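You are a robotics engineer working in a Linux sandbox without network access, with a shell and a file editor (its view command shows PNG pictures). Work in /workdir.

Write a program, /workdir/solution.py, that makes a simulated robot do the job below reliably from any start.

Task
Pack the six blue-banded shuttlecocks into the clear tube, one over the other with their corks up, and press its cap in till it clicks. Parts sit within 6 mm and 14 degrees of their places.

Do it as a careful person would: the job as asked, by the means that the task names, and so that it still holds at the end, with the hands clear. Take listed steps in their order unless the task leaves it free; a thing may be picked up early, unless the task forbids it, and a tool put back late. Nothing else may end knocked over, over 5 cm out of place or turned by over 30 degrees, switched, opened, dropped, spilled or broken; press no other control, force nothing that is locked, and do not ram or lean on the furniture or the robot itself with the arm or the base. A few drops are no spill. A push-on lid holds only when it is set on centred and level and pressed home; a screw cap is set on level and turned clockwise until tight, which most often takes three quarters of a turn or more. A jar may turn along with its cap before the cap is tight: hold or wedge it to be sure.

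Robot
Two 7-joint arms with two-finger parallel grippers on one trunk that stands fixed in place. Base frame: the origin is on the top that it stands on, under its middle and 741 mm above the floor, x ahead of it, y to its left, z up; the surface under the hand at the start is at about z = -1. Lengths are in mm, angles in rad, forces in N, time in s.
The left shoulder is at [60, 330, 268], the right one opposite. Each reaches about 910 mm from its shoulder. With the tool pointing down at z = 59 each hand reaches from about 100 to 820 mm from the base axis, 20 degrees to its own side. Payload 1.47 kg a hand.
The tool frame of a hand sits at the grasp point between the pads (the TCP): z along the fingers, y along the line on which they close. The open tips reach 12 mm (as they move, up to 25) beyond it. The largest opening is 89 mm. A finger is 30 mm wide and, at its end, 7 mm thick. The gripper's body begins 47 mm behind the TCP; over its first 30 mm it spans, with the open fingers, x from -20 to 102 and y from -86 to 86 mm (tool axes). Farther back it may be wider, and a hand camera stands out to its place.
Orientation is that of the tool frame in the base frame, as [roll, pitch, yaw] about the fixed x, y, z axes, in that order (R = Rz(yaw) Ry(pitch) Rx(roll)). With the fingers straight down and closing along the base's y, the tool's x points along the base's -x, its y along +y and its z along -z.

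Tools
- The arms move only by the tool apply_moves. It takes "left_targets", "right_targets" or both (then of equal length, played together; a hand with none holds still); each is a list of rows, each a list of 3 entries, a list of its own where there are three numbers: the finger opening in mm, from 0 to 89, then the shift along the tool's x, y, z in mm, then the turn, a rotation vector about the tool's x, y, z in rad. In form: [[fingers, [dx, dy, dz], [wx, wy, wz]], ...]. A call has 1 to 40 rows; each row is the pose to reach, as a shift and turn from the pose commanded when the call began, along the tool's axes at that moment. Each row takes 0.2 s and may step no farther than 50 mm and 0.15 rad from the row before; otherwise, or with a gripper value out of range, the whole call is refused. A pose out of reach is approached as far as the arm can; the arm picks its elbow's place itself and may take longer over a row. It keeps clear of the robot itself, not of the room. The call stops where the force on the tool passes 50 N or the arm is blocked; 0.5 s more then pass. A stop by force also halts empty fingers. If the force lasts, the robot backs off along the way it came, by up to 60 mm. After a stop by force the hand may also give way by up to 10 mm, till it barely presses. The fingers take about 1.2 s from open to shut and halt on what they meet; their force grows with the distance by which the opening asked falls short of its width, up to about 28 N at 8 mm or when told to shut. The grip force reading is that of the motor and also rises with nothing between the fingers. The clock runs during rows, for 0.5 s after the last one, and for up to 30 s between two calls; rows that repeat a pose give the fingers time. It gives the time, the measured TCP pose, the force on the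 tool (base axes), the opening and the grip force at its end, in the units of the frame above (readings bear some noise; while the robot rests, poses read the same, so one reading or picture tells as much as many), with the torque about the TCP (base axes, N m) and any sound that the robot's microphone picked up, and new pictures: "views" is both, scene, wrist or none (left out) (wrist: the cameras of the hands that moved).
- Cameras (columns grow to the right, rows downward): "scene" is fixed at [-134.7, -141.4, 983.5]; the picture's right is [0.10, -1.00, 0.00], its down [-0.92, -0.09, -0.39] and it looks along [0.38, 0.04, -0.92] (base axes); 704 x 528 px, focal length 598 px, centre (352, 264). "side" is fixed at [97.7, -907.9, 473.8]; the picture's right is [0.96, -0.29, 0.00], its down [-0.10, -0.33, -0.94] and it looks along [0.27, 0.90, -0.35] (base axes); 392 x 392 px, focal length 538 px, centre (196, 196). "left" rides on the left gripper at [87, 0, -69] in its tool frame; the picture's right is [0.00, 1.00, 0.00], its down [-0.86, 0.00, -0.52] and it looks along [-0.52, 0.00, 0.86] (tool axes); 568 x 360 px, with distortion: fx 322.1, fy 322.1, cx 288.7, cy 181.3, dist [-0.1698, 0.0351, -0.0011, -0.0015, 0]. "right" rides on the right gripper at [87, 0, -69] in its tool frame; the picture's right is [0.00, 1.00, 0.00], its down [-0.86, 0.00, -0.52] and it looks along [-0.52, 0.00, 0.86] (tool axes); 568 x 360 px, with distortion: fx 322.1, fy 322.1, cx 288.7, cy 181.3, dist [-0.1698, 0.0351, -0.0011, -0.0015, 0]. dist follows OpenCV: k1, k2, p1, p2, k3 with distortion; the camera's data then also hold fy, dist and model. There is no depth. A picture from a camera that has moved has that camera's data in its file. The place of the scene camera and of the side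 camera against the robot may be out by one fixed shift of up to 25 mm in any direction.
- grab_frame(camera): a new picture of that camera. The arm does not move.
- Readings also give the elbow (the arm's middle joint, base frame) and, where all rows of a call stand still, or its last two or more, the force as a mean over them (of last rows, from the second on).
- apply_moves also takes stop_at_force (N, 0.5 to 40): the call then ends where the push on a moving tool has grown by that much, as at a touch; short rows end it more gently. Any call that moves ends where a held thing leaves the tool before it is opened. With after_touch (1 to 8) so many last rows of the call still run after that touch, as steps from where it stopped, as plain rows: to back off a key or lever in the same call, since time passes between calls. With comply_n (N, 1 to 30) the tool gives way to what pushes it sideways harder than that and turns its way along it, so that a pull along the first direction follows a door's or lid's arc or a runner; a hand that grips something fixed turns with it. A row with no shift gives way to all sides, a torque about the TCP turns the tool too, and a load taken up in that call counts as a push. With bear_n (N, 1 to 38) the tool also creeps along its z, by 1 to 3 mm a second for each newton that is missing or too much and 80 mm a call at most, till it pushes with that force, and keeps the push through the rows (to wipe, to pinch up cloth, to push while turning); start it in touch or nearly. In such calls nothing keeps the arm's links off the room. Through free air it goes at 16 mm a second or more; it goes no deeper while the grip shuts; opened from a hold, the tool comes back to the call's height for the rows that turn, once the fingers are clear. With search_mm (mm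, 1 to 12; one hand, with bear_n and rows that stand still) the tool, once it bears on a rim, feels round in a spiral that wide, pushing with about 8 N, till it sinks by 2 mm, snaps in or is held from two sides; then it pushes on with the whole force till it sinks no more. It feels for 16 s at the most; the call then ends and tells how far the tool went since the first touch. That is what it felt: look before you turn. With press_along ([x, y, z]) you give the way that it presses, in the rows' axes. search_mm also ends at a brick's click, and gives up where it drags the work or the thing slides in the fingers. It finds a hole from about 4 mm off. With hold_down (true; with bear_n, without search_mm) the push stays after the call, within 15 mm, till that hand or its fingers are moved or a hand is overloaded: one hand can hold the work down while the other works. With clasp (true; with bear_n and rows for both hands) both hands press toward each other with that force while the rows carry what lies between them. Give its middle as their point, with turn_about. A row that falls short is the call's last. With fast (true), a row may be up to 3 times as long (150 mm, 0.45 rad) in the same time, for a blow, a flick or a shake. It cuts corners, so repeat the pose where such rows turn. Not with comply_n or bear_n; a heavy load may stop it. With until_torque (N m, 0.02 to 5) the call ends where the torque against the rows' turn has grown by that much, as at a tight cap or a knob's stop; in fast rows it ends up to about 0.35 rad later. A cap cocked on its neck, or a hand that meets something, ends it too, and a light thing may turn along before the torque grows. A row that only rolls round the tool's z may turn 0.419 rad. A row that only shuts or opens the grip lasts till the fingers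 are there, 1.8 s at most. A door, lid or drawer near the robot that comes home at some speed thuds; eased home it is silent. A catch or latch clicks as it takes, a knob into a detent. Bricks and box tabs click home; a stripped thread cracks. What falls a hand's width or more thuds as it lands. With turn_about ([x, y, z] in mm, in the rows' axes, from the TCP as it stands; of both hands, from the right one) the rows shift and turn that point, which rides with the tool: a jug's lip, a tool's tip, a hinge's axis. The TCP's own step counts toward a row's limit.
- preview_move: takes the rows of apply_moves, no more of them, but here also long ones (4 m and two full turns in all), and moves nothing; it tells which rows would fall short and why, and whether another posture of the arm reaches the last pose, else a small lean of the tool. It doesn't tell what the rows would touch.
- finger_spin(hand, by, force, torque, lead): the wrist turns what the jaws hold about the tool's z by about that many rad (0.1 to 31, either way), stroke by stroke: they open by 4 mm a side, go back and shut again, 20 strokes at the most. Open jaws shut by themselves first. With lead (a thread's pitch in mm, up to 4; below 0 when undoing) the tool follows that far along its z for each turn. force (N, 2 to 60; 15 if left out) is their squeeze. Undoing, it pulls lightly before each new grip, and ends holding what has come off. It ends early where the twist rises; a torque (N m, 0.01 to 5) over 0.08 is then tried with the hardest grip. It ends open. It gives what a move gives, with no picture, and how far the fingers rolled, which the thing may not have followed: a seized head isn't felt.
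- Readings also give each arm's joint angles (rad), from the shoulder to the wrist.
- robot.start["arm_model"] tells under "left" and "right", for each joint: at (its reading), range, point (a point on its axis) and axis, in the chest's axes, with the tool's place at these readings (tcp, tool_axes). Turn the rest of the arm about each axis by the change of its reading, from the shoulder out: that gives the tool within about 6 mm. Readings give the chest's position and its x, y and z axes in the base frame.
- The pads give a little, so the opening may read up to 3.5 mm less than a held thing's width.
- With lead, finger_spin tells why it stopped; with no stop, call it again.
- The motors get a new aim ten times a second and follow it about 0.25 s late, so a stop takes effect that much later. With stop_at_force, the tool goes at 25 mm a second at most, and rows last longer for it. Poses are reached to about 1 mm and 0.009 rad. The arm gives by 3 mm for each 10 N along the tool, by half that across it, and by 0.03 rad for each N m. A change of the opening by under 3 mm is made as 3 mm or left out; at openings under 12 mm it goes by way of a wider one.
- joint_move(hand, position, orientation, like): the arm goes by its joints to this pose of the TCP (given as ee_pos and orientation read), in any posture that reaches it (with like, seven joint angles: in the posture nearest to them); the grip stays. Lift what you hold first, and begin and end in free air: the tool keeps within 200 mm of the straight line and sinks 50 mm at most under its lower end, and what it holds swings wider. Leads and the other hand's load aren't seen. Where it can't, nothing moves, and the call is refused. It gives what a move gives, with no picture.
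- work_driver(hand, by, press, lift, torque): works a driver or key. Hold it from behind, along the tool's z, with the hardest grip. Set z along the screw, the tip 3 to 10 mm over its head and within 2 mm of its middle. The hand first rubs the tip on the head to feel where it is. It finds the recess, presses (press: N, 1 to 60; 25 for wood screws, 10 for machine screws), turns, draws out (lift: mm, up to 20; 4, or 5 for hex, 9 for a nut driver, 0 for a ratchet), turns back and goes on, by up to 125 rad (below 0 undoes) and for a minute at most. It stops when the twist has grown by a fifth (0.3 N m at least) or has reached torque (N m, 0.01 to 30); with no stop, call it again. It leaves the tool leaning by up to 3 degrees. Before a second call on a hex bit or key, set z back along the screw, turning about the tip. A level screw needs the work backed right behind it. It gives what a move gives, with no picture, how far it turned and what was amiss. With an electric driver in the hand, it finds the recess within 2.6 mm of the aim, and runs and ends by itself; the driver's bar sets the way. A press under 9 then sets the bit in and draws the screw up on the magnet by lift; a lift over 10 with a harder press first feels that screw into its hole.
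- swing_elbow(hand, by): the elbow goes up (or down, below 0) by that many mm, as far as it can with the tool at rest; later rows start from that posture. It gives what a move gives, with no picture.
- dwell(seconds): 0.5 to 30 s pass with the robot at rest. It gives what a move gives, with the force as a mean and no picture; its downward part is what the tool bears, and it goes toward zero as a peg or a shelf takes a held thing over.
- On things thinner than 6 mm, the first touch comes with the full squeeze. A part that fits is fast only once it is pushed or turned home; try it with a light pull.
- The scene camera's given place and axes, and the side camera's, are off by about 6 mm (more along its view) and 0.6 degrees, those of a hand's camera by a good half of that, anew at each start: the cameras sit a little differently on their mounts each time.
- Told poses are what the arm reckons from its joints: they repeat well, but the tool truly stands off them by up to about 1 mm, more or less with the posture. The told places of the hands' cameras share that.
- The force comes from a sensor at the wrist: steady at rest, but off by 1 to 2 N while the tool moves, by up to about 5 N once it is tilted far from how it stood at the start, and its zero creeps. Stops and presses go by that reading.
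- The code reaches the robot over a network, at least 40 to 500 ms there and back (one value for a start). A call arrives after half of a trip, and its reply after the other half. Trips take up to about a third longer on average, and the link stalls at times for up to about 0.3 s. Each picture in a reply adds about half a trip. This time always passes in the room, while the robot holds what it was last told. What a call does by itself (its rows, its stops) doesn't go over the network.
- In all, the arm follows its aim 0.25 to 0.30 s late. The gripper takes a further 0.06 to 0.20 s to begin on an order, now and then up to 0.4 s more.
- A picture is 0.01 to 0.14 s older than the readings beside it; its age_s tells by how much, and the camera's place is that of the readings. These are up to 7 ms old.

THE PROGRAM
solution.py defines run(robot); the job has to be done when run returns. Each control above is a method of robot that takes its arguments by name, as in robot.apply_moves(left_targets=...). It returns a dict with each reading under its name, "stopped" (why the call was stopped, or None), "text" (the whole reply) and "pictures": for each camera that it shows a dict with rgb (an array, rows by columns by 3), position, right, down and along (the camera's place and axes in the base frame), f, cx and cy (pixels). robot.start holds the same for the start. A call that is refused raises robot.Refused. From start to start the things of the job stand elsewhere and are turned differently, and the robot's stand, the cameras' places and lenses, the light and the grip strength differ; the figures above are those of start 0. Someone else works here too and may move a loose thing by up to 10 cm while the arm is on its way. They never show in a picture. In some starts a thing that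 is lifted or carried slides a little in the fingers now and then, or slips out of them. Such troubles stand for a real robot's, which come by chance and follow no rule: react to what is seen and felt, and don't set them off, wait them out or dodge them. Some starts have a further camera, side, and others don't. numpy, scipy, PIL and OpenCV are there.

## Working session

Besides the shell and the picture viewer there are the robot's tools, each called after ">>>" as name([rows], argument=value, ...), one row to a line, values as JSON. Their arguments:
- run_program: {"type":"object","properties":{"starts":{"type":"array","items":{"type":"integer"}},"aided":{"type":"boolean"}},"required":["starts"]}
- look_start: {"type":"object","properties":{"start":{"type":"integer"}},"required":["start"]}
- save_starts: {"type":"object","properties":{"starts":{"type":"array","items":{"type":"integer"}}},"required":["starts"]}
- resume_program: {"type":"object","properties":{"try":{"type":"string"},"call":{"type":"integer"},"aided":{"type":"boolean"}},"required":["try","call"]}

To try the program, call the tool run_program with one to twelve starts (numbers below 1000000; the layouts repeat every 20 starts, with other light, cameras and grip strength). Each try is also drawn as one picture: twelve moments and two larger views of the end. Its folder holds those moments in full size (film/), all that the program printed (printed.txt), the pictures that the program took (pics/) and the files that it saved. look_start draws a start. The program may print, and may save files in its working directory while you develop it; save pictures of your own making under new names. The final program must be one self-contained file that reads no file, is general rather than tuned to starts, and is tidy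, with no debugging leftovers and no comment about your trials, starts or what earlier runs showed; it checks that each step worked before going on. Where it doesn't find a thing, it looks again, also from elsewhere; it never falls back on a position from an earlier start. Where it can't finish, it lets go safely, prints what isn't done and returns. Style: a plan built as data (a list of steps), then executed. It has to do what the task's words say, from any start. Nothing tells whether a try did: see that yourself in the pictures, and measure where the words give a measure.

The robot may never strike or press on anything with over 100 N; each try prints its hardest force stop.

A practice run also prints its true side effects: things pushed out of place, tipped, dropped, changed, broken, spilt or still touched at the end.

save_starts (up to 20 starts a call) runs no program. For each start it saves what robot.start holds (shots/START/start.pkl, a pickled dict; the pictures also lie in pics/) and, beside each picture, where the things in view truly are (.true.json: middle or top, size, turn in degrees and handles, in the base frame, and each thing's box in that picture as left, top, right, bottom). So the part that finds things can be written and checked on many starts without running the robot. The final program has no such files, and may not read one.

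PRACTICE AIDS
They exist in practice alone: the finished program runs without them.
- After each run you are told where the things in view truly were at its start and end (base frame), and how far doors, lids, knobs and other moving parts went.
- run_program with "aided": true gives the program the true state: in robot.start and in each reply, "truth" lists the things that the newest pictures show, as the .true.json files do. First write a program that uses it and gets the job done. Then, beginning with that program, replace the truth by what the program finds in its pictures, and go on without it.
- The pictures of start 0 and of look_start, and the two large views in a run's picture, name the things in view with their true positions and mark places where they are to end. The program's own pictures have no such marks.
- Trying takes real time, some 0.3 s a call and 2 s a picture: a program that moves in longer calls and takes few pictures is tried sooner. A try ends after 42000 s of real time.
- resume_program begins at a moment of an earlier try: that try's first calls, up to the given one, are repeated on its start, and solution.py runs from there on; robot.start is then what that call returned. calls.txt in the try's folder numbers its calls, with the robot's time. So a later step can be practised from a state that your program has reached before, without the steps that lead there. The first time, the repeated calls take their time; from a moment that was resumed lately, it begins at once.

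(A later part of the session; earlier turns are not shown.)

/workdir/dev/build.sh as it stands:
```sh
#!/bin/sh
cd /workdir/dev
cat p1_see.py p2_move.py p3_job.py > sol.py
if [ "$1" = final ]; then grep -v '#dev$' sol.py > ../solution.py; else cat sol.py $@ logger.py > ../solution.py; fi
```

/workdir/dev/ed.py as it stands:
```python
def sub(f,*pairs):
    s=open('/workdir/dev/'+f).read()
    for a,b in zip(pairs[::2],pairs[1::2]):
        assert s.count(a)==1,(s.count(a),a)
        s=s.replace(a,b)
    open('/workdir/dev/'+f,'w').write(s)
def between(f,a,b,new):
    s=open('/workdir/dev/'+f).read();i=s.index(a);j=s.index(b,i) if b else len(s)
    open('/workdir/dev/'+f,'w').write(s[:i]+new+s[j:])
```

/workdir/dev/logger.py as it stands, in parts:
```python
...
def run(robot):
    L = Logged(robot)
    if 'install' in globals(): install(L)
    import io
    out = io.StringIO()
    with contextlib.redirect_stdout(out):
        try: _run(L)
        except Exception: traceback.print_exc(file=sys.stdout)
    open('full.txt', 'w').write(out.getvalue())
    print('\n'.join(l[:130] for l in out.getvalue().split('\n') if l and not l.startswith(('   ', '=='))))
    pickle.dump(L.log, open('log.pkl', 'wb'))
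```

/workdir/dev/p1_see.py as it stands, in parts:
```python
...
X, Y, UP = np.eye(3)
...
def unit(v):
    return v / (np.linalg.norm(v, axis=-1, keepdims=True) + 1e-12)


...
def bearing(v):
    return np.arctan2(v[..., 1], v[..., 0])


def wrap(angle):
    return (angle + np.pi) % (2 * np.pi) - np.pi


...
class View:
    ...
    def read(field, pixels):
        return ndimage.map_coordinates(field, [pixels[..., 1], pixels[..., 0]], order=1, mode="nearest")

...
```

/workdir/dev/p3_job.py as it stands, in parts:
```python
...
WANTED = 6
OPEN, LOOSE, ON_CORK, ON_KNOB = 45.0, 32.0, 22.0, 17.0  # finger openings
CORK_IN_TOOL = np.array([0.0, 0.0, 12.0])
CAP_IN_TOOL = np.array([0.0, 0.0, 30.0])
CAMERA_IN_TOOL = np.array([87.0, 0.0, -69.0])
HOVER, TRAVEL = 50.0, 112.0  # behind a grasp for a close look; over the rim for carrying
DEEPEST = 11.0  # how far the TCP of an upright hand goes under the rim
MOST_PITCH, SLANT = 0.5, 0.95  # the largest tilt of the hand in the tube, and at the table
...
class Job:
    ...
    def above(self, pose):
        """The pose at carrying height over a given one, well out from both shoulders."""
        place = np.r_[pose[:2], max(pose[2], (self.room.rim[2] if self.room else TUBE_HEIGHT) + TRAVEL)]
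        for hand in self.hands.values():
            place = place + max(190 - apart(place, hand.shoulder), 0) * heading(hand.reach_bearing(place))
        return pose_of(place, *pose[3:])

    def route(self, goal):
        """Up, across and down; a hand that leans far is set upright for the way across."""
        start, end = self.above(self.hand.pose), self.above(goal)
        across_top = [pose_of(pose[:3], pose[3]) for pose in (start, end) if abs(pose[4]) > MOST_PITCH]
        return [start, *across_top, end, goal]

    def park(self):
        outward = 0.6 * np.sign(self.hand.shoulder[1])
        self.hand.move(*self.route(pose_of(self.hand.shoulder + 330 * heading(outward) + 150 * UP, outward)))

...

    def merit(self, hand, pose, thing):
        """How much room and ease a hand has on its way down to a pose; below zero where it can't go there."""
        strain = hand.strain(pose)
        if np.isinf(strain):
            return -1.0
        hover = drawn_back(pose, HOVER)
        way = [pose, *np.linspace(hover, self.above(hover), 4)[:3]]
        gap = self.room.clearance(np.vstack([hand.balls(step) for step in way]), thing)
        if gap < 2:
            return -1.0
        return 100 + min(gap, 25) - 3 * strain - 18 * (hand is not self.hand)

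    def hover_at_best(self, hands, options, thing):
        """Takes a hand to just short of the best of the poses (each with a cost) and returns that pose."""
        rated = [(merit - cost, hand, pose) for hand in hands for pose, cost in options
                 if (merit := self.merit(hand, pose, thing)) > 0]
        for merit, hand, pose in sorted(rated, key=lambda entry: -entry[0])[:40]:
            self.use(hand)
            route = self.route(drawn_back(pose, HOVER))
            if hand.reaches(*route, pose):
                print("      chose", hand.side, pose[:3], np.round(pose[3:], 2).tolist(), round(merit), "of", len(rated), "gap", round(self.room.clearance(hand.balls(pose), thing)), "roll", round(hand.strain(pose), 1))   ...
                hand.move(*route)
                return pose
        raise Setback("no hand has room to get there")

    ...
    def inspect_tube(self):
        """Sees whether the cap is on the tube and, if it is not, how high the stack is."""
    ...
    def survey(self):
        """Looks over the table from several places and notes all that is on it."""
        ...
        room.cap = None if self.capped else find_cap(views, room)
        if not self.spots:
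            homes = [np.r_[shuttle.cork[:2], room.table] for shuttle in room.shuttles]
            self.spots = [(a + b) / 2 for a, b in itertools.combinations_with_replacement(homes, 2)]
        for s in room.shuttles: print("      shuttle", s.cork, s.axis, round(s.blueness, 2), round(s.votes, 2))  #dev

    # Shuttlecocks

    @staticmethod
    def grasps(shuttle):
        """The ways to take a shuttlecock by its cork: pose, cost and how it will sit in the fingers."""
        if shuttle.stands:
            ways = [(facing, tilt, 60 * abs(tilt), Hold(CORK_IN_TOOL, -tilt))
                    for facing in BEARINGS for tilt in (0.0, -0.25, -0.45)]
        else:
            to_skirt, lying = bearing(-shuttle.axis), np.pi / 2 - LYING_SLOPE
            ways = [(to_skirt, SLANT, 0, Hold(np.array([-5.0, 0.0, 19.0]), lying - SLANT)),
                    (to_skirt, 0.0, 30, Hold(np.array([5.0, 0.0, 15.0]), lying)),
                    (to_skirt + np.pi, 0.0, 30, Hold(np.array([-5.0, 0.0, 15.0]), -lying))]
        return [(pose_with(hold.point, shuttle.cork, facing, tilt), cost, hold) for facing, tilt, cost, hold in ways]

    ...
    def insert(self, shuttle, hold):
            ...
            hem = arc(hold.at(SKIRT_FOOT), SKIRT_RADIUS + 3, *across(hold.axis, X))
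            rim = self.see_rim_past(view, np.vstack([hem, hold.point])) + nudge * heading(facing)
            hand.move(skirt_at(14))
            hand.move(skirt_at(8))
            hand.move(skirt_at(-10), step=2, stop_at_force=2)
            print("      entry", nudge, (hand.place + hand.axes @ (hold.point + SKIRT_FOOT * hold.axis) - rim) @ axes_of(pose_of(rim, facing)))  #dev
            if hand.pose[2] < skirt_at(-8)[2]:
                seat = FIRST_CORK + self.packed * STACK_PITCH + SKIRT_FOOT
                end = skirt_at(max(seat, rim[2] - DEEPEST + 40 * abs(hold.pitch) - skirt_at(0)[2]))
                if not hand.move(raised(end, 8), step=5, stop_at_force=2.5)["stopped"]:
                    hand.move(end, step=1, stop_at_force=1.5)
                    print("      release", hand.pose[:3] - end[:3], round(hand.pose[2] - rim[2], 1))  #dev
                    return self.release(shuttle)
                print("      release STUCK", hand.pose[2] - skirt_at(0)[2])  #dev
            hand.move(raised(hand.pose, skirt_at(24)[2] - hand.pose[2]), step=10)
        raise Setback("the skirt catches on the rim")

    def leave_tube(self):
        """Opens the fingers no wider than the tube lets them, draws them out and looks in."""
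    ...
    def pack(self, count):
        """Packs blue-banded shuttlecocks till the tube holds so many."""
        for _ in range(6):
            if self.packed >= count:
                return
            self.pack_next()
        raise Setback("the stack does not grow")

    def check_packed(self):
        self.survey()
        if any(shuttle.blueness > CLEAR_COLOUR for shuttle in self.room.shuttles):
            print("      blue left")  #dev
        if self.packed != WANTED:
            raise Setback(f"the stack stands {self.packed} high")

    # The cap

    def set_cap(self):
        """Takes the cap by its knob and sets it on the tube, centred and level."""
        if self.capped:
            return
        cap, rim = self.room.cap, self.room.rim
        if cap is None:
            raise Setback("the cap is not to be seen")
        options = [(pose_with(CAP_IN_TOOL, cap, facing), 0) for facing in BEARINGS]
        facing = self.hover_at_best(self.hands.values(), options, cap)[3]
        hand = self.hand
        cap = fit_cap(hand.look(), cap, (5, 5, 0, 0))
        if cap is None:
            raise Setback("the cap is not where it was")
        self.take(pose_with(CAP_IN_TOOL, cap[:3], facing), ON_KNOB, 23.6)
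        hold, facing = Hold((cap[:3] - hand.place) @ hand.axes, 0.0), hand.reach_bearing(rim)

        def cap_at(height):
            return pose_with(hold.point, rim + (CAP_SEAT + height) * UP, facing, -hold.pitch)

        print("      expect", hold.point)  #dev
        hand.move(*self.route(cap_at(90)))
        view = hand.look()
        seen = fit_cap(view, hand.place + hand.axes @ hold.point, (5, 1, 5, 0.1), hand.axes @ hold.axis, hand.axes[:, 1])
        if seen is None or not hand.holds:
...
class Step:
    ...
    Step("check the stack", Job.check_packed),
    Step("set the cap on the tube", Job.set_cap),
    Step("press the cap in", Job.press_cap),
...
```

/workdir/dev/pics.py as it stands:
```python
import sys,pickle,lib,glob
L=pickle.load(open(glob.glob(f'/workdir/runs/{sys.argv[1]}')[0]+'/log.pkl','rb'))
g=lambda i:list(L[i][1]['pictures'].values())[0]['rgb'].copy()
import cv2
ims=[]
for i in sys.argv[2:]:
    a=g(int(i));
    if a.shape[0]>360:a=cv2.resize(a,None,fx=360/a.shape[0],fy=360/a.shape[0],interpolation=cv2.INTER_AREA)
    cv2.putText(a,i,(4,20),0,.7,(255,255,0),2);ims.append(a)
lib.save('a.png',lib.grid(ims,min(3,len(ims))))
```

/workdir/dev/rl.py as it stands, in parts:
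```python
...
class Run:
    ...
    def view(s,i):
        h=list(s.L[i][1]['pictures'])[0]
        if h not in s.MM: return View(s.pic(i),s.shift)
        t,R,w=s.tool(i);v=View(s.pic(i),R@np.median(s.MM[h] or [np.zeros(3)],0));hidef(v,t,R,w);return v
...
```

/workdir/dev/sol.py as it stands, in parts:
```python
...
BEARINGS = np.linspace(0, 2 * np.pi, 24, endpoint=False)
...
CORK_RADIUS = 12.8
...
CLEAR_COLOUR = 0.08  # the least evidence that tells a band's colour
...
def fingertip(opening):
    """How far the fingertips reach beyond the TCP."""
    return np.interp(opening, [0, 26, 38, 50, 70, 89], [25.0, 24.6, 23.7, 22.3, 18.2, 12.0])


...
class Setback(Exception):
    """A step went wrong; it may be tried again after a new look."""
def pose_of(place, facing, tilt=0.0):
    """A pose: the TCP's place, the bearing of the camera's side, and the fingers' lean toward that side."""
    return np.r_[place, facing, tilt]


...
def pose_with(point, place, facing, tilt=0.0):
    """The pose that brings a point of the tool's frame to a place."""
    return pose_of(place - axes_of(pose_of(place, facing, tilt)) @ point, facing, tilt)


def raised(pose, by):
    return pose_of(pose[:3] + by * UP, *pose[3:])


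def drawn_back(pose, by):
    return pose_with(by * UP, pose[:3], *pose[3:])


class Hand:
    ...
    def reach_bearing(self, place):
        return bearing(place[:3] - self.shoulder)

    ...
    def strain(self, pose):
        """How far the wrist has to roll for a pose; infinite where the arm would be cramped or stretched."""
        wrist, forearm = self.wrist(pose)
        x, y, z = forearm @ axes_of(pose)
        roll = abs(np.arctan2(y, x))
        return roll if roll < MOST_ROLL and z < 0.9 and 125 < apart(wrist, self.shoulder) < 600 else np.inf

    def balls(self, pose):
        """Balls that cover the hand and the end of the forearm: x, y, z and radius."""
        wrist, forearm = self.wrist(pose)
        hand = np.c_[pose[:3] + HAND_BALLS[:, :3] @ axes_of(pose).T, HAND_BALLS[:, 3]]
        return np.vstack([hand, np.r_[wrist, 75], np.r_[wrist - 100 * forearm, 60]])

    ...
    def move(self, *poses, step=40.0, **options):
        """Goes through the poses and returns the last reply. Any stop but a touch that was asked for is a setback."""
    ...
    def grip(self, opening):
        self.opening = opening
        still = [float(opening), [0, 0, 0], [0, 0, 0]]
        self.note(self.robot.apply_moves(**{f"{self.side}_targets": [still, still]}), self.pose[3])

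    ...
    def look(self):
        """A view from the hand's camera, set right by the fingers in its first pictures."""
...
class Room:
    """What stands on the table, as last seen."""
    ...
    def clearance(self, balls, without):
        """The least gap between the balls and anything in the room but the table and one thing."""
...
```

```bash
cd /workdir/dev; cat > x1.py <<'E'


def run(robot):
    job = Job(robot); job.hand = hand = job.hands['right']; hand.mounts = [np.array([0, -3.5, -1.5])] * 3
    rim = np.array([289.7, -170.4, 224.3]); hand.opening = 45
    job.room = Room(rim, [hand.look()], [h.shoulder for h in job.hands.values()])
    job.inspect_tube()
    def facing_for(u):
        mid = hand.reach_bearing(rim)
        return mid + wrap(2 * (bearing(u) + np.pi / 2 - mid)) / 2
    for k in range(4):
        u = (job.top_cork - rim) * [1, 1, 0]; f = facing_for(u); d = np.linalg.norm(u)
        if d > 8:
            print('drag', d)
            hand.opening = 0
            hand.move(pose_of(rim + unit(u) * min(d, 20) + 50 * UP, f)); hand.grip(0)
            hand.move(raised(hand.pose, -25), step=5)
            hand.move(raised(hand.pose, -25), step=.6, stop_at_force=1)
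            hand.move(pose_of(hand.place - 1.1 * u + d * d / 150 * UP, f), step=1.5, stop_at_force=6)
            hand.move(raised(hand.pose, 8), step=1)
            hand.move(raised(hand.pose, 40), step=15); hand.opening = 45
            job.inspect_tube()
        else:
            print('squeeze', d)
            hand.opening = 42
            hand.move(pose_of(rim + 50 * UP, f))
            hand.move(pose_of(rim + 30 * UP, f), step=10)
            hand.move(pose_of(rim - 5 * UP, f), step=2, stop_at_force=2)
            hand.grip(22)
            job.leave_tube()
    robot.dwell(seconds=30); robot.dwell(seconds=30)
    job.inspect_tube()
    for w in (30, 33, 38, 42):
        hand.opening = w
        hand.move(pose_of(rim + 50 * UP, f)); hand.move(pose_of(rim + 30 * UP, f), step=10)
        hand.move(pose_of(rim - 22 * UP, f), step=1.5, stop_at_force=2); print('depth', w, hand.place - rim)
        hand.move(pose_of(rim + 55 * UP, f), step=10)
    job.inspect_tube()
E
./build.sh x1.py
```

```text
(no output)
```

>>> resume_program(try="013_start6", call=360, aided=true)

```text
start 6: the program ran to its end; ended at 952 s after 79 calls; force stops 0; side effects: none; picture: runs/014_start6/film.png
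truly, at the start (base frame, mm): 
truly, at the end (base frame, mm): 
drag 20.155644370746373
drag 20.348525745124633
drag 20.348525745124633
drag 20.348525745124633
depth 30 [-0.3  0.4 11.3]
depth 33 [ 1.   0.4 11.1]
depth 38 [ 0.8 -0.3 10.9]
depth 42 [ 0.4  0.3 16. ]
```

```bash
cd /workdir/dev; grep -v 'cap \[\|pic \|look_into' ../runs/014_start6/full.txt | sed 's/ q \[[^]]*\]//' | cut -c1-130 | head -24
```

```text
      top [-20.   -2.5 -23. ] 0.98
drag 20.155644370746373
   # 6 741.8  r [270.1, -173.2, 274.5] f1.70 t-0.00 F [-0.2, -0.1, 0.3] w 0.0 
   # 7 742.9 grip r [270.0, -173.1, 274.7] f1.70 t-0.00 F [-0.3, -0.1, 0.2] w 0.0 
   # 8 745.1  r [270.4, -173.2, 249.9] f1.70 t-0.00 F [0.1, 0.0, 0.4] w 0.0 
   # 9 750.2  r [270.0, -172.9, 236.4] f1.70 t-0.00 F [-0.1, -0.1, 0.3] w 0.0 
   # 10 752.0  r [270.2, -173.0, 235.1] f1.70 t-0.00 F [0.2, 0.1, 0.7] w 0.0 ['TOUCH']
   # 11 756.1  r [292.6, -170.9, 237.7] f1.70 t0.00 F [-0.2, 0.0, 0.0] w 0.0 
   # 12 758.8  r [292.1, -170.7, 246.3] f1.70 t0.01 F [-0.1, 0.1, 0.2] w 0.0 
   # 13 760.2  r [292.0, -170.9, 285.4] f1.70 t0.01 F [0.0, 0.1, 0.0] w 0.0 
      top [-20.   -3.8 -26. ] 0.96
drag 20.348525745124633
   # 18 769.3  r [269.9, -174.2, 274.4] f1.76 t0.01 F [0.0, 0.0, 0.2] w 0.0 
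   # 19 770.4 grip r [269.8, -174.3, 274.4] f1.76 t0.00 F [0.1, -0.1, 0.2] w 0.0 
   # 20 772.5  r [270.0, -174.3, 249.8] f1.76 t0.01 F [0.1, -0.2, 0.1] w 0.0 
   # 21 777.5  r [270.3, -174.2, 236.5] f1.76 t0.01 F [0.1, -0.1, 0.2] w 0.0 
   # 22 779.3  r [270.0, -174.1, 235.4] f1.76 t0.00 F [-0.1, -0.1, 0.8] w 0.0 ['TOUCH']
   # 23 783.3  r [291.8, -169.7, 237.3] f1.76 t-0.00 F [-0.2, -0.2, 0.0] w 0.0 
   # 24 786.0  r [291.6, -170.2, 245.4] f1.76 t-0.00 F [0.0, 0.2, -0.3] w 0.0 
   # 25 787.5  r [291.3, -170.1, 286.3] f1.76 t-0.00 F [-0.1, -0.2, 0.2] w 0.0 
      top [-20.   -3.8 -29. ] 0.99
drag 20.348525745124633
   # 30 796.6  r [270.2, -174.0, 274.3] f1.76 t-0.00 F [-0.1, -0.1, 0.3] w 0.0 
   # 31 797.7 grip r [270.2, -174.2, 274.2] f1.76 t-0.00 F [-0.1, 0.0, 0.2] w 0.0 
```

```bash
cd /workdir/dev; python - <<'E'
from ed import *
sub('x1.py','''            hand.move(pose_of(hand.place - 1.1 * u + d * d / 150 * UP, f), step=1.5, stop_at_force=6)
''','''            hand.move(raised(hand.pose, -1.5), step=.5)
            for j in range(3): hand.move(pose_of(hand.place - 1.1 * u / 3, f), step=1.5, stop_at_force=6)
''','for w in (30, 33, 38, 42)','for w in (30, 33, 38)')
E
./build.sh x1.py
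```

```text
(no output)
```

>>> resume_program(try="013_start6", call=360, aided=true)

```text
start 6: the program ran to its end; ended at 933 s after 75 calls; force stops 0; side effects: none; picture: runs/015_start6/film.png
truly, at the start (base frame, mm): 
truly, at the end (base frame, mm): 
drag 20.155644370746373
squeeze 5.153882032022076
squeeze 5.153882032022076
squeeze 6.25
depth 30 [  0.    0.6 -19.9]
depth 33 [  1.1  -0.1 -17.6]
depth 38 [  0.6   0.  -14.8]
```

```bash
cd /workdir/dev; grep -v 'cap \[\|pic \|look_into' ../runs/015_start6/full.txt | sed 's/ q \[[^]]*\]//' | cut -c1-130 | grep -v ', 2[4-9][0-9]\..\] f' | head -64
```

```text
      top [-20.   -2.5 -26. ] 0.98
drag 20.155644370746373
   # 9 749.6  r [270.3, -173.3, 236.6] f1.69 t-0.00 F [0.0, -0.1, 0.4] w 0.0 
   # 10 751.1  r [270.1, -172.9, 235.1] f1.69 t0.00 F [-0.2, 0.0, 0.8] w 0.0 ['TOUCH']
   # 11 752.8  r [270.2, -172.6, 234.8] f1.69 t-0.00 F [-0.7, -0.1, 3.8] w 0.0 
   # 12 754.6  r [276.8, -172.5, 235.4] f1.70 t0.00 F [-0.6, -0.1, 4.5] w 0.0 
   # 13 756.5  r [284.5, -170.6, 235.0] f1.70 t0.00 F [-0.5, 0.0, 4.2] w 0.0 
   # 14 758.4  r [292.0, -170.0, 235.4] f1.70 t-0.00 F [-0.3, -0.1, 4.8] w 0.0 
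      top [ -5.    1.2 -23. ] 0.98
squeeze 5.153882032022076
   # 27 781.5 leave_tube r [289.3, -169.6, 311.0] f1.33 t0.00 F [0.1, 0.0, 0.4] w 32.0 
      top [ -5.    1.2 -20. ] 0.99
squeeze 5.153882032022076
   # 38 799.8 leave_tube r [289.5, -170.5, 310.4] f1.32 t0.00 F [0.2, 0.0, 0.1] w 32.0 
      top [ -6.2   0.  -23. ] 0.96
squeeze 6.25
   # 49 818.1 leave_tube r [289.2, -170.7, 310.4] f1.57 t0.00 F [0.1, 0.2, 0.1] w 31.6 
      top [ -6.2   1.2 -26. ] 0.97
      top [ -6.2   1.2 -23. ] 0.99
   # 62 901.2  r [289.7, -169.8, 204.4] f1.57 t0.00 F [0.4, -0.1, 1.0] w 29.6 ['TOUCH']
depth 30 [  0.    0.6 -19.9]
   # 66 913.9  r [290.8, -170.5, 206.7] f1.57 t0.00 F [0.0, 0.2, 0.6] w 32.3 ['TOUCH']
depth 33 [  1.1  -0.1 -17.6]
   # 70 926.0  r [290.3, -170.4, 209.5] f1.57 t-0.00 F [0.2, 0.1, 0.5] w 37.7 ['TOUCH']
depth 38 [  0.6   0.  -14.8]
      top [ -5.   0. -23.] 0.91
```

```bash
cd /workdir/dev; python - <<'E'
from ed import *
sub('x1.py','''            for j in range(3): hand.move(pose_of(hand.place - 1.1 * u / 3, f), step=1.5, stop_at_force=6)
''','''            hand.move(pose_of(hand.place - unit(u) * (1.2 * d + 3), f), step=1.5, stop_at_force=6)
''','for w in (30, 33, 38)','for w in ()','if d > 8:','if d > 0:','range(4)','range(6)','''    job.inspect_tube()
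    for w''','''    job.inspect_tube(); job.park(); robot.grab_frame(camera='scene'); return
    for w''')
E
./build.sh x1.py
```

```text
(no output)
```

>>> resume_program(try="013_start6", call=360, aided=true)

```text
start 6: the program ran to its end; ended at 944 s after 85 calls; force stops 0; side effects: none; picture: runs/016_start6/film.png
truly, at the start (base frame, mm): 
truly, at the end (base frame, mm): blue-banded shuttlecock middle [290.0, -171.0, 70.0], turned -132.0 degrees; blue-banded shuttlecock middle [289.0, -169.0, 170.0], turned -102.0 degrees; blue-banded shuttlecock middle [289.0, -170.0, 145.0], turned 21.0 degrees; blue-banded shuttlecock middle [291.0, -170.0, 95.0], turned 78.0 degrees; blue-banded shuttlecock middle [291.0, -169.0, 121.0], turned -100.0 degrees; blue tube cap middle [109.0, -25.0, 5.0], turned 43.0 degrees; bare shuttlecock head middle [392.0, 370.0, 44.0], turned -103.0 degrees; spoilt feather middle [378.0, -657.0, 8.0], turned -103.0 degrees; green-banded shuttlecock middle [158.0, -371.0, 34.0], turned 132.0 degrees; waste tray middle [407.0, -679.0, 19.0], turned -103.0 degrees; spoilt feather middle [401.0, -666.0, 8.0], turned -100.0 degrees; leaflet middle [464.0, -268.0, 124.0], turned -104.0 degrees; spoilt feather middle [417.0, -674.0, 8.0], turned -103.0 degrees
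drag 20.155644370746373
drag 3.5355339059327378
drag 2.7950849718747373
squeeze 0.0
squeeze 0.0
drag 1.25
```

```bash
cd /workdir/dev; grep -v 'cap \[\|pic \|look_into' ../runs/016_start6/full.txt | sed 's/ q \[[^]]*\]//' | cut -c1-130 | grep -v ', 2[4-9][0-9]\..\] f\|236\..\] f\|TOUCH\|drag' | head -64
```

```text
      top [-20.   -2.5 -29. ] 0.94
   # 11 752.9  r [270.5, -172.6, 234.7] f1.70 t0.00 F [-0.3, 0.1, 3.2] w 0.0 
   # 12 757.6  r [297.2, -169.0, 235.1] f1.70 t-0.00 F [-0.2, -0.2, 4.5] w 0.0 
      top [ -2.5   2.5 -23. ] 1.0
   # 24 781.5  r [292.2, -173.4, 235.8] f0.78 t0.00 F [0.0, 0.0, 4.4] w 0.0 
      top [ -1.2   2.5 -23. ] 0.97
      top [  0.   0. -20.] 0.95
squeeze 0.0
   # 49 825.5 leave_tube r [289.4, -170.4, 310.4] f1.57 t-0.00 F [-0.1, -0.1, 0.1] w 31.6 
      top [  0.   0. -23.] 0.97
squeeze 0.0
   # 60 844.0 leave_tube r [289.4, -170.6, 311.0] f1.57 t-0.00 F [0.1, 0.0, 0.1] w 31.6 
      top [  0.    1.2 -23. ] 0.92
   # 70 863.1  r [290.2, -168.4, 235.5] f0.00 t0.00 F [0.2, 0.0, 2.6] w 0.0 
   # 71 864.8  r [290.0, -172.9, 235.6] f0.00 t0.00 F [0.2, 0.1, 3.3] w 0.0 
      top [ -1.2   1.2 -20. ] 0.95
      top [ -2.5   1.2 -23. ] 0.94
   # 84 944.1 park r [332.4, -517.2, 417.4] f-0.60 t0.00 F [0.1, 0.2, -0.1] w 45.2 
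```

```bash
cd /workdir/dev; python - <<'E'
from ed import *
between('p3_job.py','    def check_packed','    # The cap','''    def check_packed(self):
        self.survey()
        if any(shuttle.blueness > CLEAR_COLOUR for shuttle in self.room.shuttles):
            print("      blue left")  #dev
        if self.packed != WANTED:
            raise Setback(f"the stack stands {self.packed} high")

    def straighten_stack(self):
        """Rests the shut fingertips on a leaning top cork and draws it to the middle, which rights the whole stack."""
        hand, rim = self.hand, self.room.rim
        for allowed in (3.0, 3.0, 4.0, 5.0, 6.0):
            if self.top_cork is None:
                raise Setback("no cork shows at the top of the stack")
            lean = (self.top_cork - rim) * [1, 1, 0]
            if np.linalg.norm(lean) < allowed:
                return
            facing = hand.reach_bearing(rim)
            facing += wrap(2 * (bearing(lean) - facing) + np.pi) / 2
            touch = pose_with(fingertip(0) * UP, self.top_cork - 0.1 * lean + CORK_RADIUS * UP, facing)
            hand.opening = 0.0
            hand.move(raised(touch, 40))
            hand.move(raised(touch, 12), step=5, stop_at_force=3)
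            if hand.move(raised(touch, -12), step=0.6, stop_at_force=1)["stopped"]:
                hand.move(raised(hand.pose, -1.5), step=0.5)
                hand.move(pose_of(hand.place - 1.2 * lean - 3 * unit(lean), facing), step=1.5, stop_at_force=6)
            hand.move(raised(hand.pose, 6), step=1)
            hand.move(raised(touch, 50), step=15)
            hand.opening = OPEN
            self.inspect_tube()
        raise Setback("the stack keeps leaning")

''')
sub('p3_job.py','''    Step("set the cap on''','''    Step("straighten the stack", Job.straighten_stack),
    Step("set the cap on''','DEEPEST = 11.0','DEEPEST = 13.0','+ 40 * abs(hold.pitch) - skirt','+ 44 * abs(hold.pitch) - skirt')
sub('logger.py',"    open('full.txt'","    robot.grab_frame(camera='scene')\n    open('full.txt'")
E
./build.sh; cat > t19.py <<'E'
from rl import *
import sol as S
class Rb: pass
r=Run(sys.argv[1]);rb=Rb();rb.start=r.L[0][1];job=S.Job(rb)
job.room=S.Room(r.rim,[r.view(i) for i in(1,2,3)],[h.shoulder for h in job.hands.values()])
cap=np.r_[float(sys.argv[2]),float(sys.argv[3]),job.room.table+9.5]
for side,h in job.hands.items():
    print(side,h.shoulder)
    for f in BEARINGS:
        p=S.pose_with(S.CAP_IN_TOOL,cap,f);B=h.balls(p);g=[job.room.clearance(b[None],None) for b in B]
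        print(' %.2f'%f,'%.1f'%h.strain(p),'%.0f'%min(g),B[np.argmin(g)].round(),np.argmin(g),end=';\n' if round(f/BEARINGS[1])%2 else ';')
E
python t19.py 013_start6 109 -25; python pics.py 013_start6 0 3 6
```

```text
left [ 60.1 330.2 268. ]
 0.00 1.4 -4 [109. -25. 110.  40.] 6; 0.26 1.7 -6 [96. 25. 95. 26.] 4;
 0.52 2.0 -19 [83. 20. 95. 26.] 4; 0.79 2.2 -26 [72. 12. 95. 26.] 4;
 1.05 2.5 -26 [64.  1. 95. 26.] 4; 1.31 inf -26 [ 59. -12.  95.  26.] 4;
 1.57 inf -26 [ 57. -25.  95.  26.] 4; 1.83 inf -22 [ 59. -38.  95.  26.] 4;
 2.09 inf -12 [66. 50. 99. 24.] 11; 2.36 2.5 -24 [47. 37. 99. 24.] 11;
 2.62 2.2 -24 [34. 19. 99. 24.] 11; 2.88 2.0 -24 [25. -2. 99. 24.] 11;
 3.14 1.7 -24 [ 22. -25.  99.  24.] 11; 3.40 1.4 -16 [ 25. -48.  99.  24.] 11;
 3.67 1.2 -19 [83. 20. 95. 26.] 5; 3.93 0.9 -26 [72. 12. 95. 26.] 5;
 4.19 0.7 -26 [64.  1. 95. 26.] 5; 4.45 0.4 -26 [ 59. -12.  95.  26.] 5;
 4.71 0.1 -26 [ 57. -25.  95.  26.] 5; 4.97 0.1 -22 [ 59. -38.  95.  26.] 5;
 5.24 0.4 -9 [ 64. -51.  95.  26.] 5; 5.50 0.6 -4 [109. -25. 110.  40.] 6;
 5.76 0.9 -4 [109. -25. 110.  40.] 6; 6.02 1.2 -4 [109. -25. 110.  40.] 6;
right [  60.1 -329.8  268. ]
 0.00 1.4 -4 [109. -25. 110.  40.] 6; 0.26 1.1 -6 [96. 25. 95. 26.] 4;
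 0.52 0.9 -19 [83. 20. 95. 26.] 4; 0.79 0.6 -26 [72. 12. 95. 26.] 4;
 1.05 0.4 -26 [64.  1. 95. 26.] 4; 1.31 0.1 -26 [ 59. -12.  95.  26.] 4;
 1.57 0.2 -26 [ 57. -25.  95.  26.] 4; 1.83 0.4 -22 [ 59. -38.  95.  26.] 4;
 2.09 0.7 -12 [66. 50. 99. 24.] 11; 2.36 0.9 -24 [47. 37. 99. 24.] 11;
 2.62 1.2 -24 [34. 19. 99. 24.] 11; 2.88 1.5 -24 [25. -2. 99. 24.] 11;
 3.14 1.7 -24 [ 22. -25.  99.  24.] 11; 3.40 2.0 -16 [ 25. -48.  99.  24.] 11;
 3.67 2.3 -19 [83. 20. 95. 26.] 5; 3.93 inf -26 [72. 12. 95. 26.] 5;
 4.19 inf -26 [64.  1. 95. 26.] 5; 4.45 inf -26 [ 59. -12.  95.  26.] 5;
 4.71 inf -26 [ 57. -25.  95.  26.] 5; 4.97 inf -22 [ 59. -38.  95.  26.] 5;
 5.24 2.5 -9 [ 64. -51.  95.  26.] 5; 5.50 2.2 -4 [109. -25. 110.  40.] 6;
 5.76 1.9 -4 [109. -25. 110.  40.] 6; 6.02 1.7 -4 [109. -25. 110.  40.] 6;
```

View /workdir/runs/013_start6/film.png

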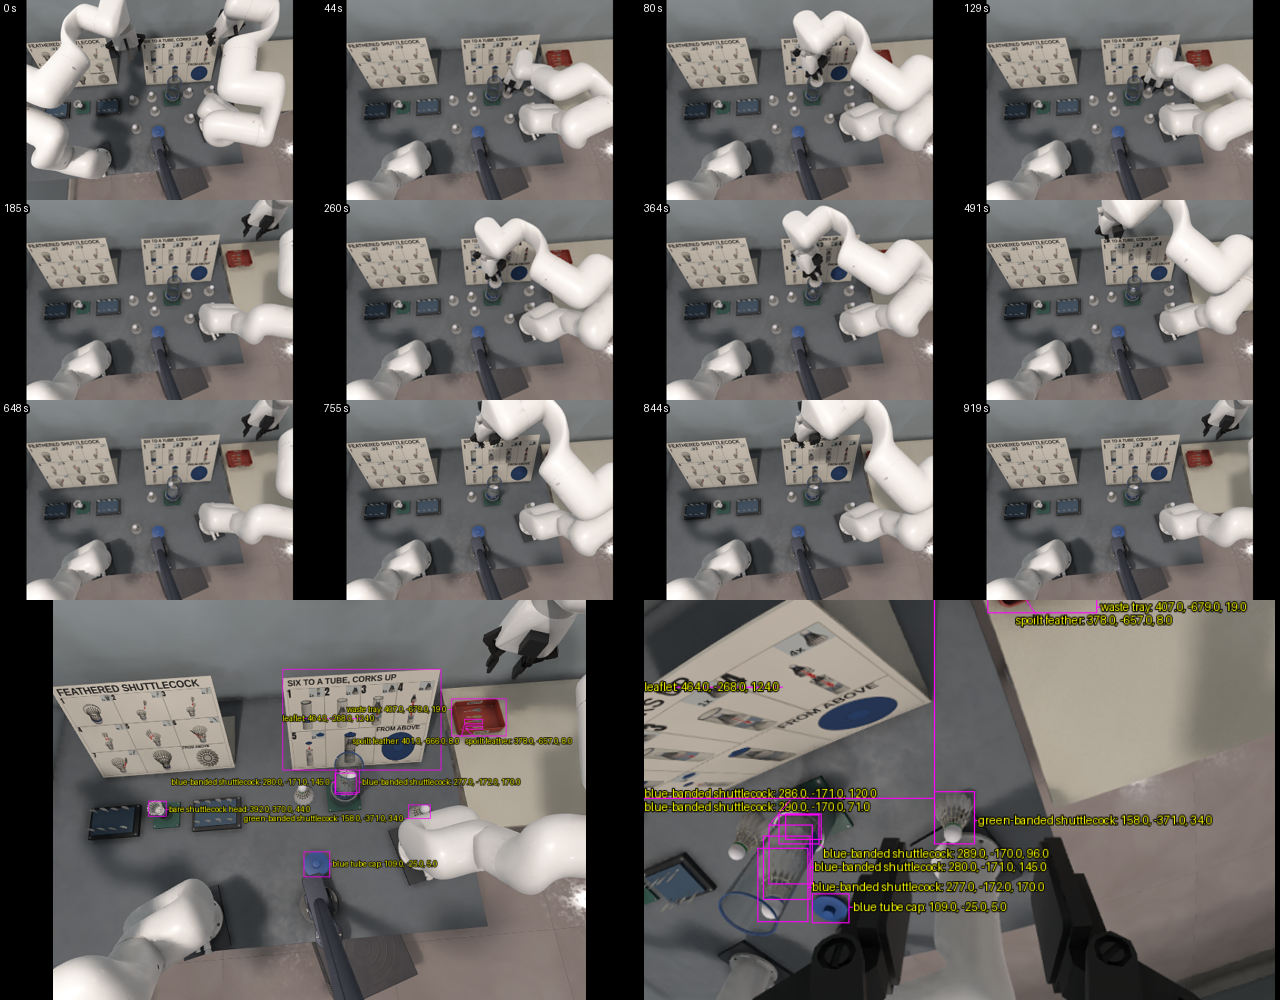

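```bash
cd /workdir/dev; python - <<'E'
from ed import *
sub('p3_job.py','''        options = [(pose_with(CAP_IN_TOOL, cap, facing), 0) for facing in BEARINGS]
        facing = self.hover_at_best(self.hands.values(), options, cap)[3]
''','''        options = [(self.cap_grasp(cap, facing, tilt), 70 * abs(tilt)) for facing in BEARINGS for tilt in (0, -0.2, 0.2)]
        facing, tilt = self.hover_at_best(self.hands.values(), options, cap)[3:]
''','pose_with(CAP_IN_TOOL, cap[:3], facing)','self.cap_grasp(cap[:3], facing, tilt)',
'@ hand.axes, 0.0), hand.reach','@ hand.axes, -tilt), hand.reach',
'''    def set_cap(self):''','''    @staticmethod
    def cap_grasp(cap, facing, tilt):
        return pose_with(CAP_IN_TOOL + 15 * abs(tilt) * UP, cap, facing, tilt)

    def set_cap(self):''','[0.0, 0.0, 30.0]','[0.0, 0.0, 29.0]',
'''                hand.move(*route)
                return pose''','''                if self.gap(hand, pose, thing) < 12:
                    hand.move(*route[:-1])
                    if hand.move(route[-1], step=5, stop_at_force=6)["stopped"]:
                        raise Setback("the hand met something on its way down")
                else:
                    hand.move(*route)
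                return pose''')
between('p3_job.py','    def merit','    def hover_at_best','''    def gap(self, hand, pose, thing):
        """The least room that a hand has on its way down to a pose at a thing."""
        hover = drawn_back(pose, HOVER)
        way = [pose, *np.linspace(hover, self.above(hover), 4)[:3]]
        return self.room.clearance(np.vstack([hand.balls(step) for step in way]), thing)

    def merit(self, hand, pose, thing):
        """How much room and ease a hand has at a pose; below zero where it can't go there."""
        strain = hand.strain(pose)
        gap = self.gap(hand, pose, thing) if np.isfinite(strain) else 0.0
        return 100 + min(gap, 25) - 3 * strain - 18 * (hand is not self.hand) if gap > 2 else -1.0

''')
E
./build.sh; cat > rep.sh <<'E'
#!/bin/sh
# compact report of runs
python - "$@" <<'P'
import sys,glob,re,numpy as np
vec=lambda s:np.array([float(x) for x in re.findall(r'-?\d+\.?\d*',s)])
for pat in sys.argv[1:]:
  for d in sorted(glob.glob(f'/workdir/runs/{pat}*'),key=lambda d:(d.split('_')[0],int(d.split('start')[1]))):
    try: L=open(d+'/full.txt').read().split('\n')
    except Exception: print(d,'NO LOG');continue
    g=lambda p:[vec(l[len(p)+6:]) for l in L if l.startswith('      '+p)]
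    top=g('top');E=g('entry');H=g('held [');F=g('fit')
    ch=[l.split()[1][0]+('%d'%round(abs(vec(l)[4])*10) if vec(l)[4] else '') for l in L if l.startswith('      chose')]
    print(d.split('/')[-1],' '.join(ch),'| lean',' '.join('%d'%np.hypot(*t[:2]) if t[3]>.55 else '-' for t in top),
      '| dz %d sc %.2f'%(max([abs((t[2]+149+12.5)%25-12.5) for t in top if t[3]>.55] or [0]),min([t[3] for t in top[1:]] or [0])),
      '| catch',[(e[0],e[3]) for e in map(np.ndarray.tolist,E) if e[3]<8],'STUCK'*sum('STUCK' in l for l in L),
      '| swing %.1f slide %.0f sh %.2f'%(max([abs(h[1]) for h in H] or [0]),max([h[0] for h in H] or [0]),min([h[-1] for h in H] or [0])),
      '| thr %.2f'%min([f[-2] for f in F] or [0]),'| seat',[round(float(v[0]),1) for v in g('cap seat')+g('touch')],'short'*any('preview' in l for l in L),'BLUE'*any('blue left' in l for l in L))
P
E
chmod +x rep.sh
```

```text
(no output)
```

>>> run_program(starts=[6,8,9,10,11,12,13])

```text
start 6: the program ran to its end; ended at 376 s after 198 calls; force stops 0; side effects: none; picture: runs/017_start6/film.png
truly, at the start (base frame, mm): 
truly, at the end (base frame, mm): blue-banded shuttlecock middle [291.0, -170.0, 70.0], turned -130.0 degrees; blue-banded shuttlecock middle [291.0, -170.0, 170.0], turned -91.0 degrees; blue-banded shuttlecock middle [291.0, -169.0, 145.0], turned 10.0 degrees; blue-banded shuttlecock middle [292.0, -170.0, 95.0], turned 80.0 degrees; blue-banded shuttlecock middle [291.0, -171.0, 46.0], turned -123.0 degrees; blue-banded shuttlecock middle [291.0, -170.0, 120.0], turned -89.0 degrees; blue tube cap middle [290.0, -170.0, 232.0], turned -28.0 degrees; bare shuttlecock head middle [392.0, 370.0, 44.0], turned -103.0 degrees; spoilt feather middle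 [378.0, -657.0, 8.0], turned -103.0 degrees; green-banded shuttlecock middle [158.0, -371.0, 34.0], turned 132.0 degrees; leaflet middle [464.0, -268.0, 124.0], turned -104.0 degrees; waste tray middle [407.0, -679.0, 19.0], turned -103.0 degrees; spoilt feather middle [401.0, -666.0, 8.0], turned -100.0 degrees
set the cap on the tube: the cap is not where it was
Done: the shuttlecocks are packed and the cap has clicked home.

start 8: the program ran to its end; ended at 413 s after 266 calls; force stops 0; side effects: none; picture: runs/017_start8/film.png
truly, at the start (base frame, mm): 
truly, at the end (base frame, mm): blue-banded shuttlecock middle [311.0, -198.0, 74.0], turned -120.0 degrees; blue-banded shuttlecock middle [312.0, -198.0, 124.0], turned -71.0 degrees; blue-banded shuttlecock middle [311.0, -200.0, 149.0], turned 57.0 degrees; blue-banded shuttlecock middle [311.0, -198.0, 99.0], turned 91.0 degrees; blue-banded shuttlecock middle [311.0, -199.0, 49.0], turned -90.0 degrees; blue-banded shuttlecock middle [311.0, -199.0, 174.0], turned -107.0 degrees; blue tube cap middle [51.0, -180.0, 9.0], turned 123.0 degrees; leaflet middle [513.0, -369.0, 128.0], turned -99.0 degrees; bare shuttlecock head middle [372.0, 348.0, 48.0], turned -98.0 degrees; green-banded shuttlecock middle [194.0, -409.0, 38.0], turned 137.0 degrees
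set the cap on the tube: no hand has room to get there
set the cap on the tube: no hand has room to get there
set the cap on the tube: no hand has room to get there
set the cap on the tube: no hand has room to get there
set the cap on the tube: no hand has room to get there
Not done: set the cap on the tube; press the cap in; take the hands away

start 9: the program ran to its end; ended at 369 s after 176 calls; force stops 0; side effects: none; picture: runs/017_start9/film.png
truly, at the start (base frame, mm): 
truly, at the end (base frame, mm): blue-banded shuttlecock middle [328.0, -69.0, 102.0], turned -100.0 degrees; blue-banded shuttlecock middle [328.0, -69.0, 177.0], turned -105.0 degrees; blue-banded shuttlecock middle [328.0, -69.0, 152.0], turned 75.0 degrees; blue-banded shuttlecock middle [328.0, -69.0, 127.0], turned 95.0 degrees; blue-banded shuttlecock middle [327.0, -69.0, 77.0], turned -122.0 degrees; blue-banded shuttlecock middle [327.0, -69.0, 52.0], turned -152.0 degrees; blue tube cap middle [328.0, -70.0, 239.0], turned -88.0 degrees; bare shuttlecock head middle [325.0, 481.0, 51.0], turned -92.0 degrees; flight feather middle [342.0, 374.0, 35.0], turned -2.0 degrees; flight feather middle [281.0, 374.0, 35.0], turned -2.0 degrees; leaflet middle [564.0, 473.0, 131.0], turned -92.0 degrees; flight feather middle [340.0, 342.0, 35.0], turned -2.0 degrees; flight feather middle [280.0, 342.0, 35.0], turned -2.0 degrees; flight feather middle [340.0, 310.0, 35.0], turned -2.0 degrees; flight feather middle [280.0, 312.0, 35.0], turned -2.0 degrees; spoilt feather middle [506.0, -531.0, 14.0], turned -92.0 degrees
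Done: the shuttlecocks are packed and the cap has clicked home.

start 10: the program ran to its end; ended at 322 s after 178 calls; force stops 0; side effects: none; picture: runs/017_start10/film.png
truly, at the start (base frame, mm): 
truly, at the end (base frame, mm): blue-banded shuttlecock middle [368.0, -47.0, 177.0], turned 171.0 degrees; blue-banded shuttlecock middle [369.0, -47.0, 102.0], turned -74.0 degrees; blue-banded shuttlecock middle [369.0, -47.0, 152.0], turned 48.0 degrees; blue-banded shuttlecock middle [370.0, -48.0, 77.0], turned 102.0 degrees; blue-banded shuttlecock middle [369.0, -47.0, 53.0], turned 170.0 degrees; blue-banded shuttlecock middle [370.0, -47.0, 127.0], turned -77.0 degrees; blue tube cap middle [369.0, -47.0, 239.0], turned 115.0 degrees; bare shuttlecock head middle [289.0, 497.0, 51.0], turned -84.0 degrees; leaflet middle [527.0, 523.0, 131.0], turned -84.0 degrees; flight feather middle [321.0, 394.0, 35.0], turned 6.0 degrees; flight feather middle [261.0, 386.0, 35.0], turned 6.0 degrees; flight feather middle [324.0, 362.0, 35.0], turned 6.0 degrees; flight feather middle [264.0, 354.0, 35.0], turned 6.0 degrees; flight feather middle [328.0, 330.0, 35.0], turned 6.0 degrees; flight feather middle [269.0, 324.0, 35.0], turned 6.0 degrees; flight feather middle [331.0, 298.0, 35.0], turned 6.0 degrees
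Done: the shuttlecocks are packed and the cap has clicked home.

start 11: the program ran to its end; ended at 348 s after 176 calls; force stops 0; side effects: none; picture: runs/017_start11/film.png
truly, at the start (base frame, mm): 
truly, at the end (base frame, mm): blue-banded shuttlecock middle [373.0, -20.0, 77.0], turned -111.0 degrees; blue-banded shuttlecock middle [371.0, -19.0, 177.0], turned -68.0 degrees; blue-banded shuttlecock middle [372.0, -20.0, 152.0], turned 23.0 degrees; blue-banded shuttlecock middle [372.0, -20.0, 102.0], turned 114.0 degrees; blue-banded shuttlecock middle [373.0, -20.0, 52.0], turned -102.0 degrees; blue-banded shuttlecock middle [372.0, -21.0, 127.0], turned -76.0 degrees; blue tube cap middle [372.0, -21.0, 239.0], turned 144.0 degrees; bare shuttlecock head middle [293.0, 524.0, 51.0], turned -84.0 degrees; leaflet middle [531.0, 549.0, 131.0], turned -84.0 degrees; flight feather middle [325.0, 420.0, 35.0], turned 6.0 degrees; flight feather middle [264.0, 413.0, 35.0], turned 6.0 degrees; flight feather middle [327.0, 388.0, 35.0], turned 6.0 degrees; flight feather middle [268.0, 381.0, 35.0], turned 6.0 degrees; flight feather middle [332.0, 357.0, 35.0], turned 6.0 degrees; flight feather middle [272.0, 350.0, 35.0], turned 6.0 degrees; flight feather middle [334.0, 325.0, 35.0], turned 6.0 degrees
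Done: the shuttlecocks are packed and the cap has clicked home.

start 12: the program ran to its end; ended at 345 s after 177 calls; force stops 0; side effects: none; picture: runs/017_start12/film.png
truly, at the start (base frame, mm): 
truly, at the end (base frame, mm): blue-banded shuttlecock middle [295.0, -51.0, 50.0], turned -131.0 degrees; blue-banded shuttlecock middle [296.0, -52.0, 175.0], turned -94.0 degrees; blue-banded shuttlecock middle [295.0, -51.0, 125.0], turned 42.0 degrees; blue-banded shuttlecock middle [296.0, -50.0, 100.0], turned 49.0 degrees; blue-banded shuttlecock middle [296.0, -51.0, 75.0], turned -168.0 degrees; blue-banded shuttlecock middle [296.0, -52.0, 150.0], turned -82.0 degrees; blue tube cap middle [295.0, -52.0, 237.0], turned 54.0 degrees; bare shuttlecock head middle [332.0, 497.0, 49.0], turned -96.0 degrees; flight feather middle [341.0, 389.0, 33.0], turned -6.0 degrees; flight feather middle [280.0, 394.0, 33.0], turned -6.0 degrees; flight feather middle [337.0, 358.0, 33.0], turned -6.0 degrees; leaflet middle [569.0, 473.0, 129.0], turned -96.0 degrees; flight feather middle [277.0, 362.0, 33.0], turned -6.0 degrees; spoilt feather middle [441.0, -524.0, 12.0], turned -96.0 degrees; flight feather middle [335.0, 326.0, 33.0], turned -6.0 degrees; flight feather middle [275.0, 332.0, 33.0], turned -6.0 degrees
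Done: the shuttlecocks are packed and the cap has clicked home.

start 13: the program ran to its end; ended at 474 s after 294 calls; force stops 0; side effects: none; picture: runs/017_start13/film.png
truly, at the start (base frame, mm): 
truly, at the end (base frame, mm): blue-banded shuttlecock middle [350.0, -174.0, 101.0], turned -62.0 degrees; blue-banded shuttlecock middle [352.0, -175.0, 176.0], turned -92.0 degrees; blue-banded shuttlecock middle [352.0, -176.0, 151.0], turned 36.0 degrees; blue-banded shuttlecock middle [349.0, -174.0, 76.0], turned 117.0 degrees; blue-banded shuttlecock middle [350.0, -174.0, 51.0], turned -97.0 degrees; blue-banded shuttlecock middle [351.0, -175.0, 126.0], turned -62.0 degrees; blue tube cap middle [134.0, -244.0, 10.0], turned 86.0 degrees; bare shuttlecock head middle [352.0, 376.0, 50.0], turned -92.0 degrees; green-banded shuttlecock middle [255.0, -395.0, 39.0], turned 143.0 degrees; leaflet middle [591.0, 367.0, 130.0], turned -92.0 degrees
set the cap on the tube: no hand has room to get there
set the cap on the tube: no hand has room to get there
set the cap on the tube: no hand has room to get there
set the cap on the tube: no hand has room to get there
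set the cap on the tube: no hand has room to get there
Not done: set the cap on the tube; press the cap in; take the hands away
```

```bash
cd /workdir/dev; ./rep.sh 017
```

```text
017_start6 r2 r r4 r2 r r r2 r | lean - 1 5 2 2 2 1 1 1 | dz 6 sc 0.92 | catch []  | swing 3.7 slide 1 sh 0.66 | thr 0.71 | seat [0.3, 1.5, 0.3] short 
017_start8 r2 r2 r4 r r r | lean - 1 3 1 1 1 1 0 1 1 0 1 | dz 4 sc 0.88 | catch [(0.0, 1.6), (2.0, 1.4)]  | swing 0.7 slide 1 sh 0.65 | thr 0.64 | seat [] short 
017_start9 r r r r2 r r r | lean - 1 1 1 0 1 1 1 | dz 3 sc 0.88 | catch []  | swing 0.7 slide 0 sh 0.74 | thr 0.66 | seat [-0.0, 1.8, 0.9]  
017_start10 r r r r r r2 r2 | lean - 0 1 0 1 1 1 1 | dz 3 sc 0.89 | catch []  | swing 0.7 slide 1 sh 0.69 | thr 0.65 | seat [0.6, 2.0, 0.8]  
017_start11 r2 r r r r r r | lean - 2 2 1 0 1 1 1 | dz 8 sc 0.88 | catch []  | swing 0.4 slide 0 sh 0.71 | thr 0.70 | seat [0.1, 2.4, 1.3]  
017_start12 r r r2 r r2 r r2 | lean - 2 2 3 2 1 1 1 | dz 4 sc 0.96 | catch []  | swing 0.8 slide 1 sh 0.69 | thr 0.76 | seat [-0.3, 1.8, 1.0]  
017_start13 r l l r r r | lean - 0 2 3 1 2 2 2 2 2 2 2 | dz 4 sc 0.89 | catch []  | swing 0.7 slide 1 sh 0.73 | thr 0.60 | seat [] short 
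```

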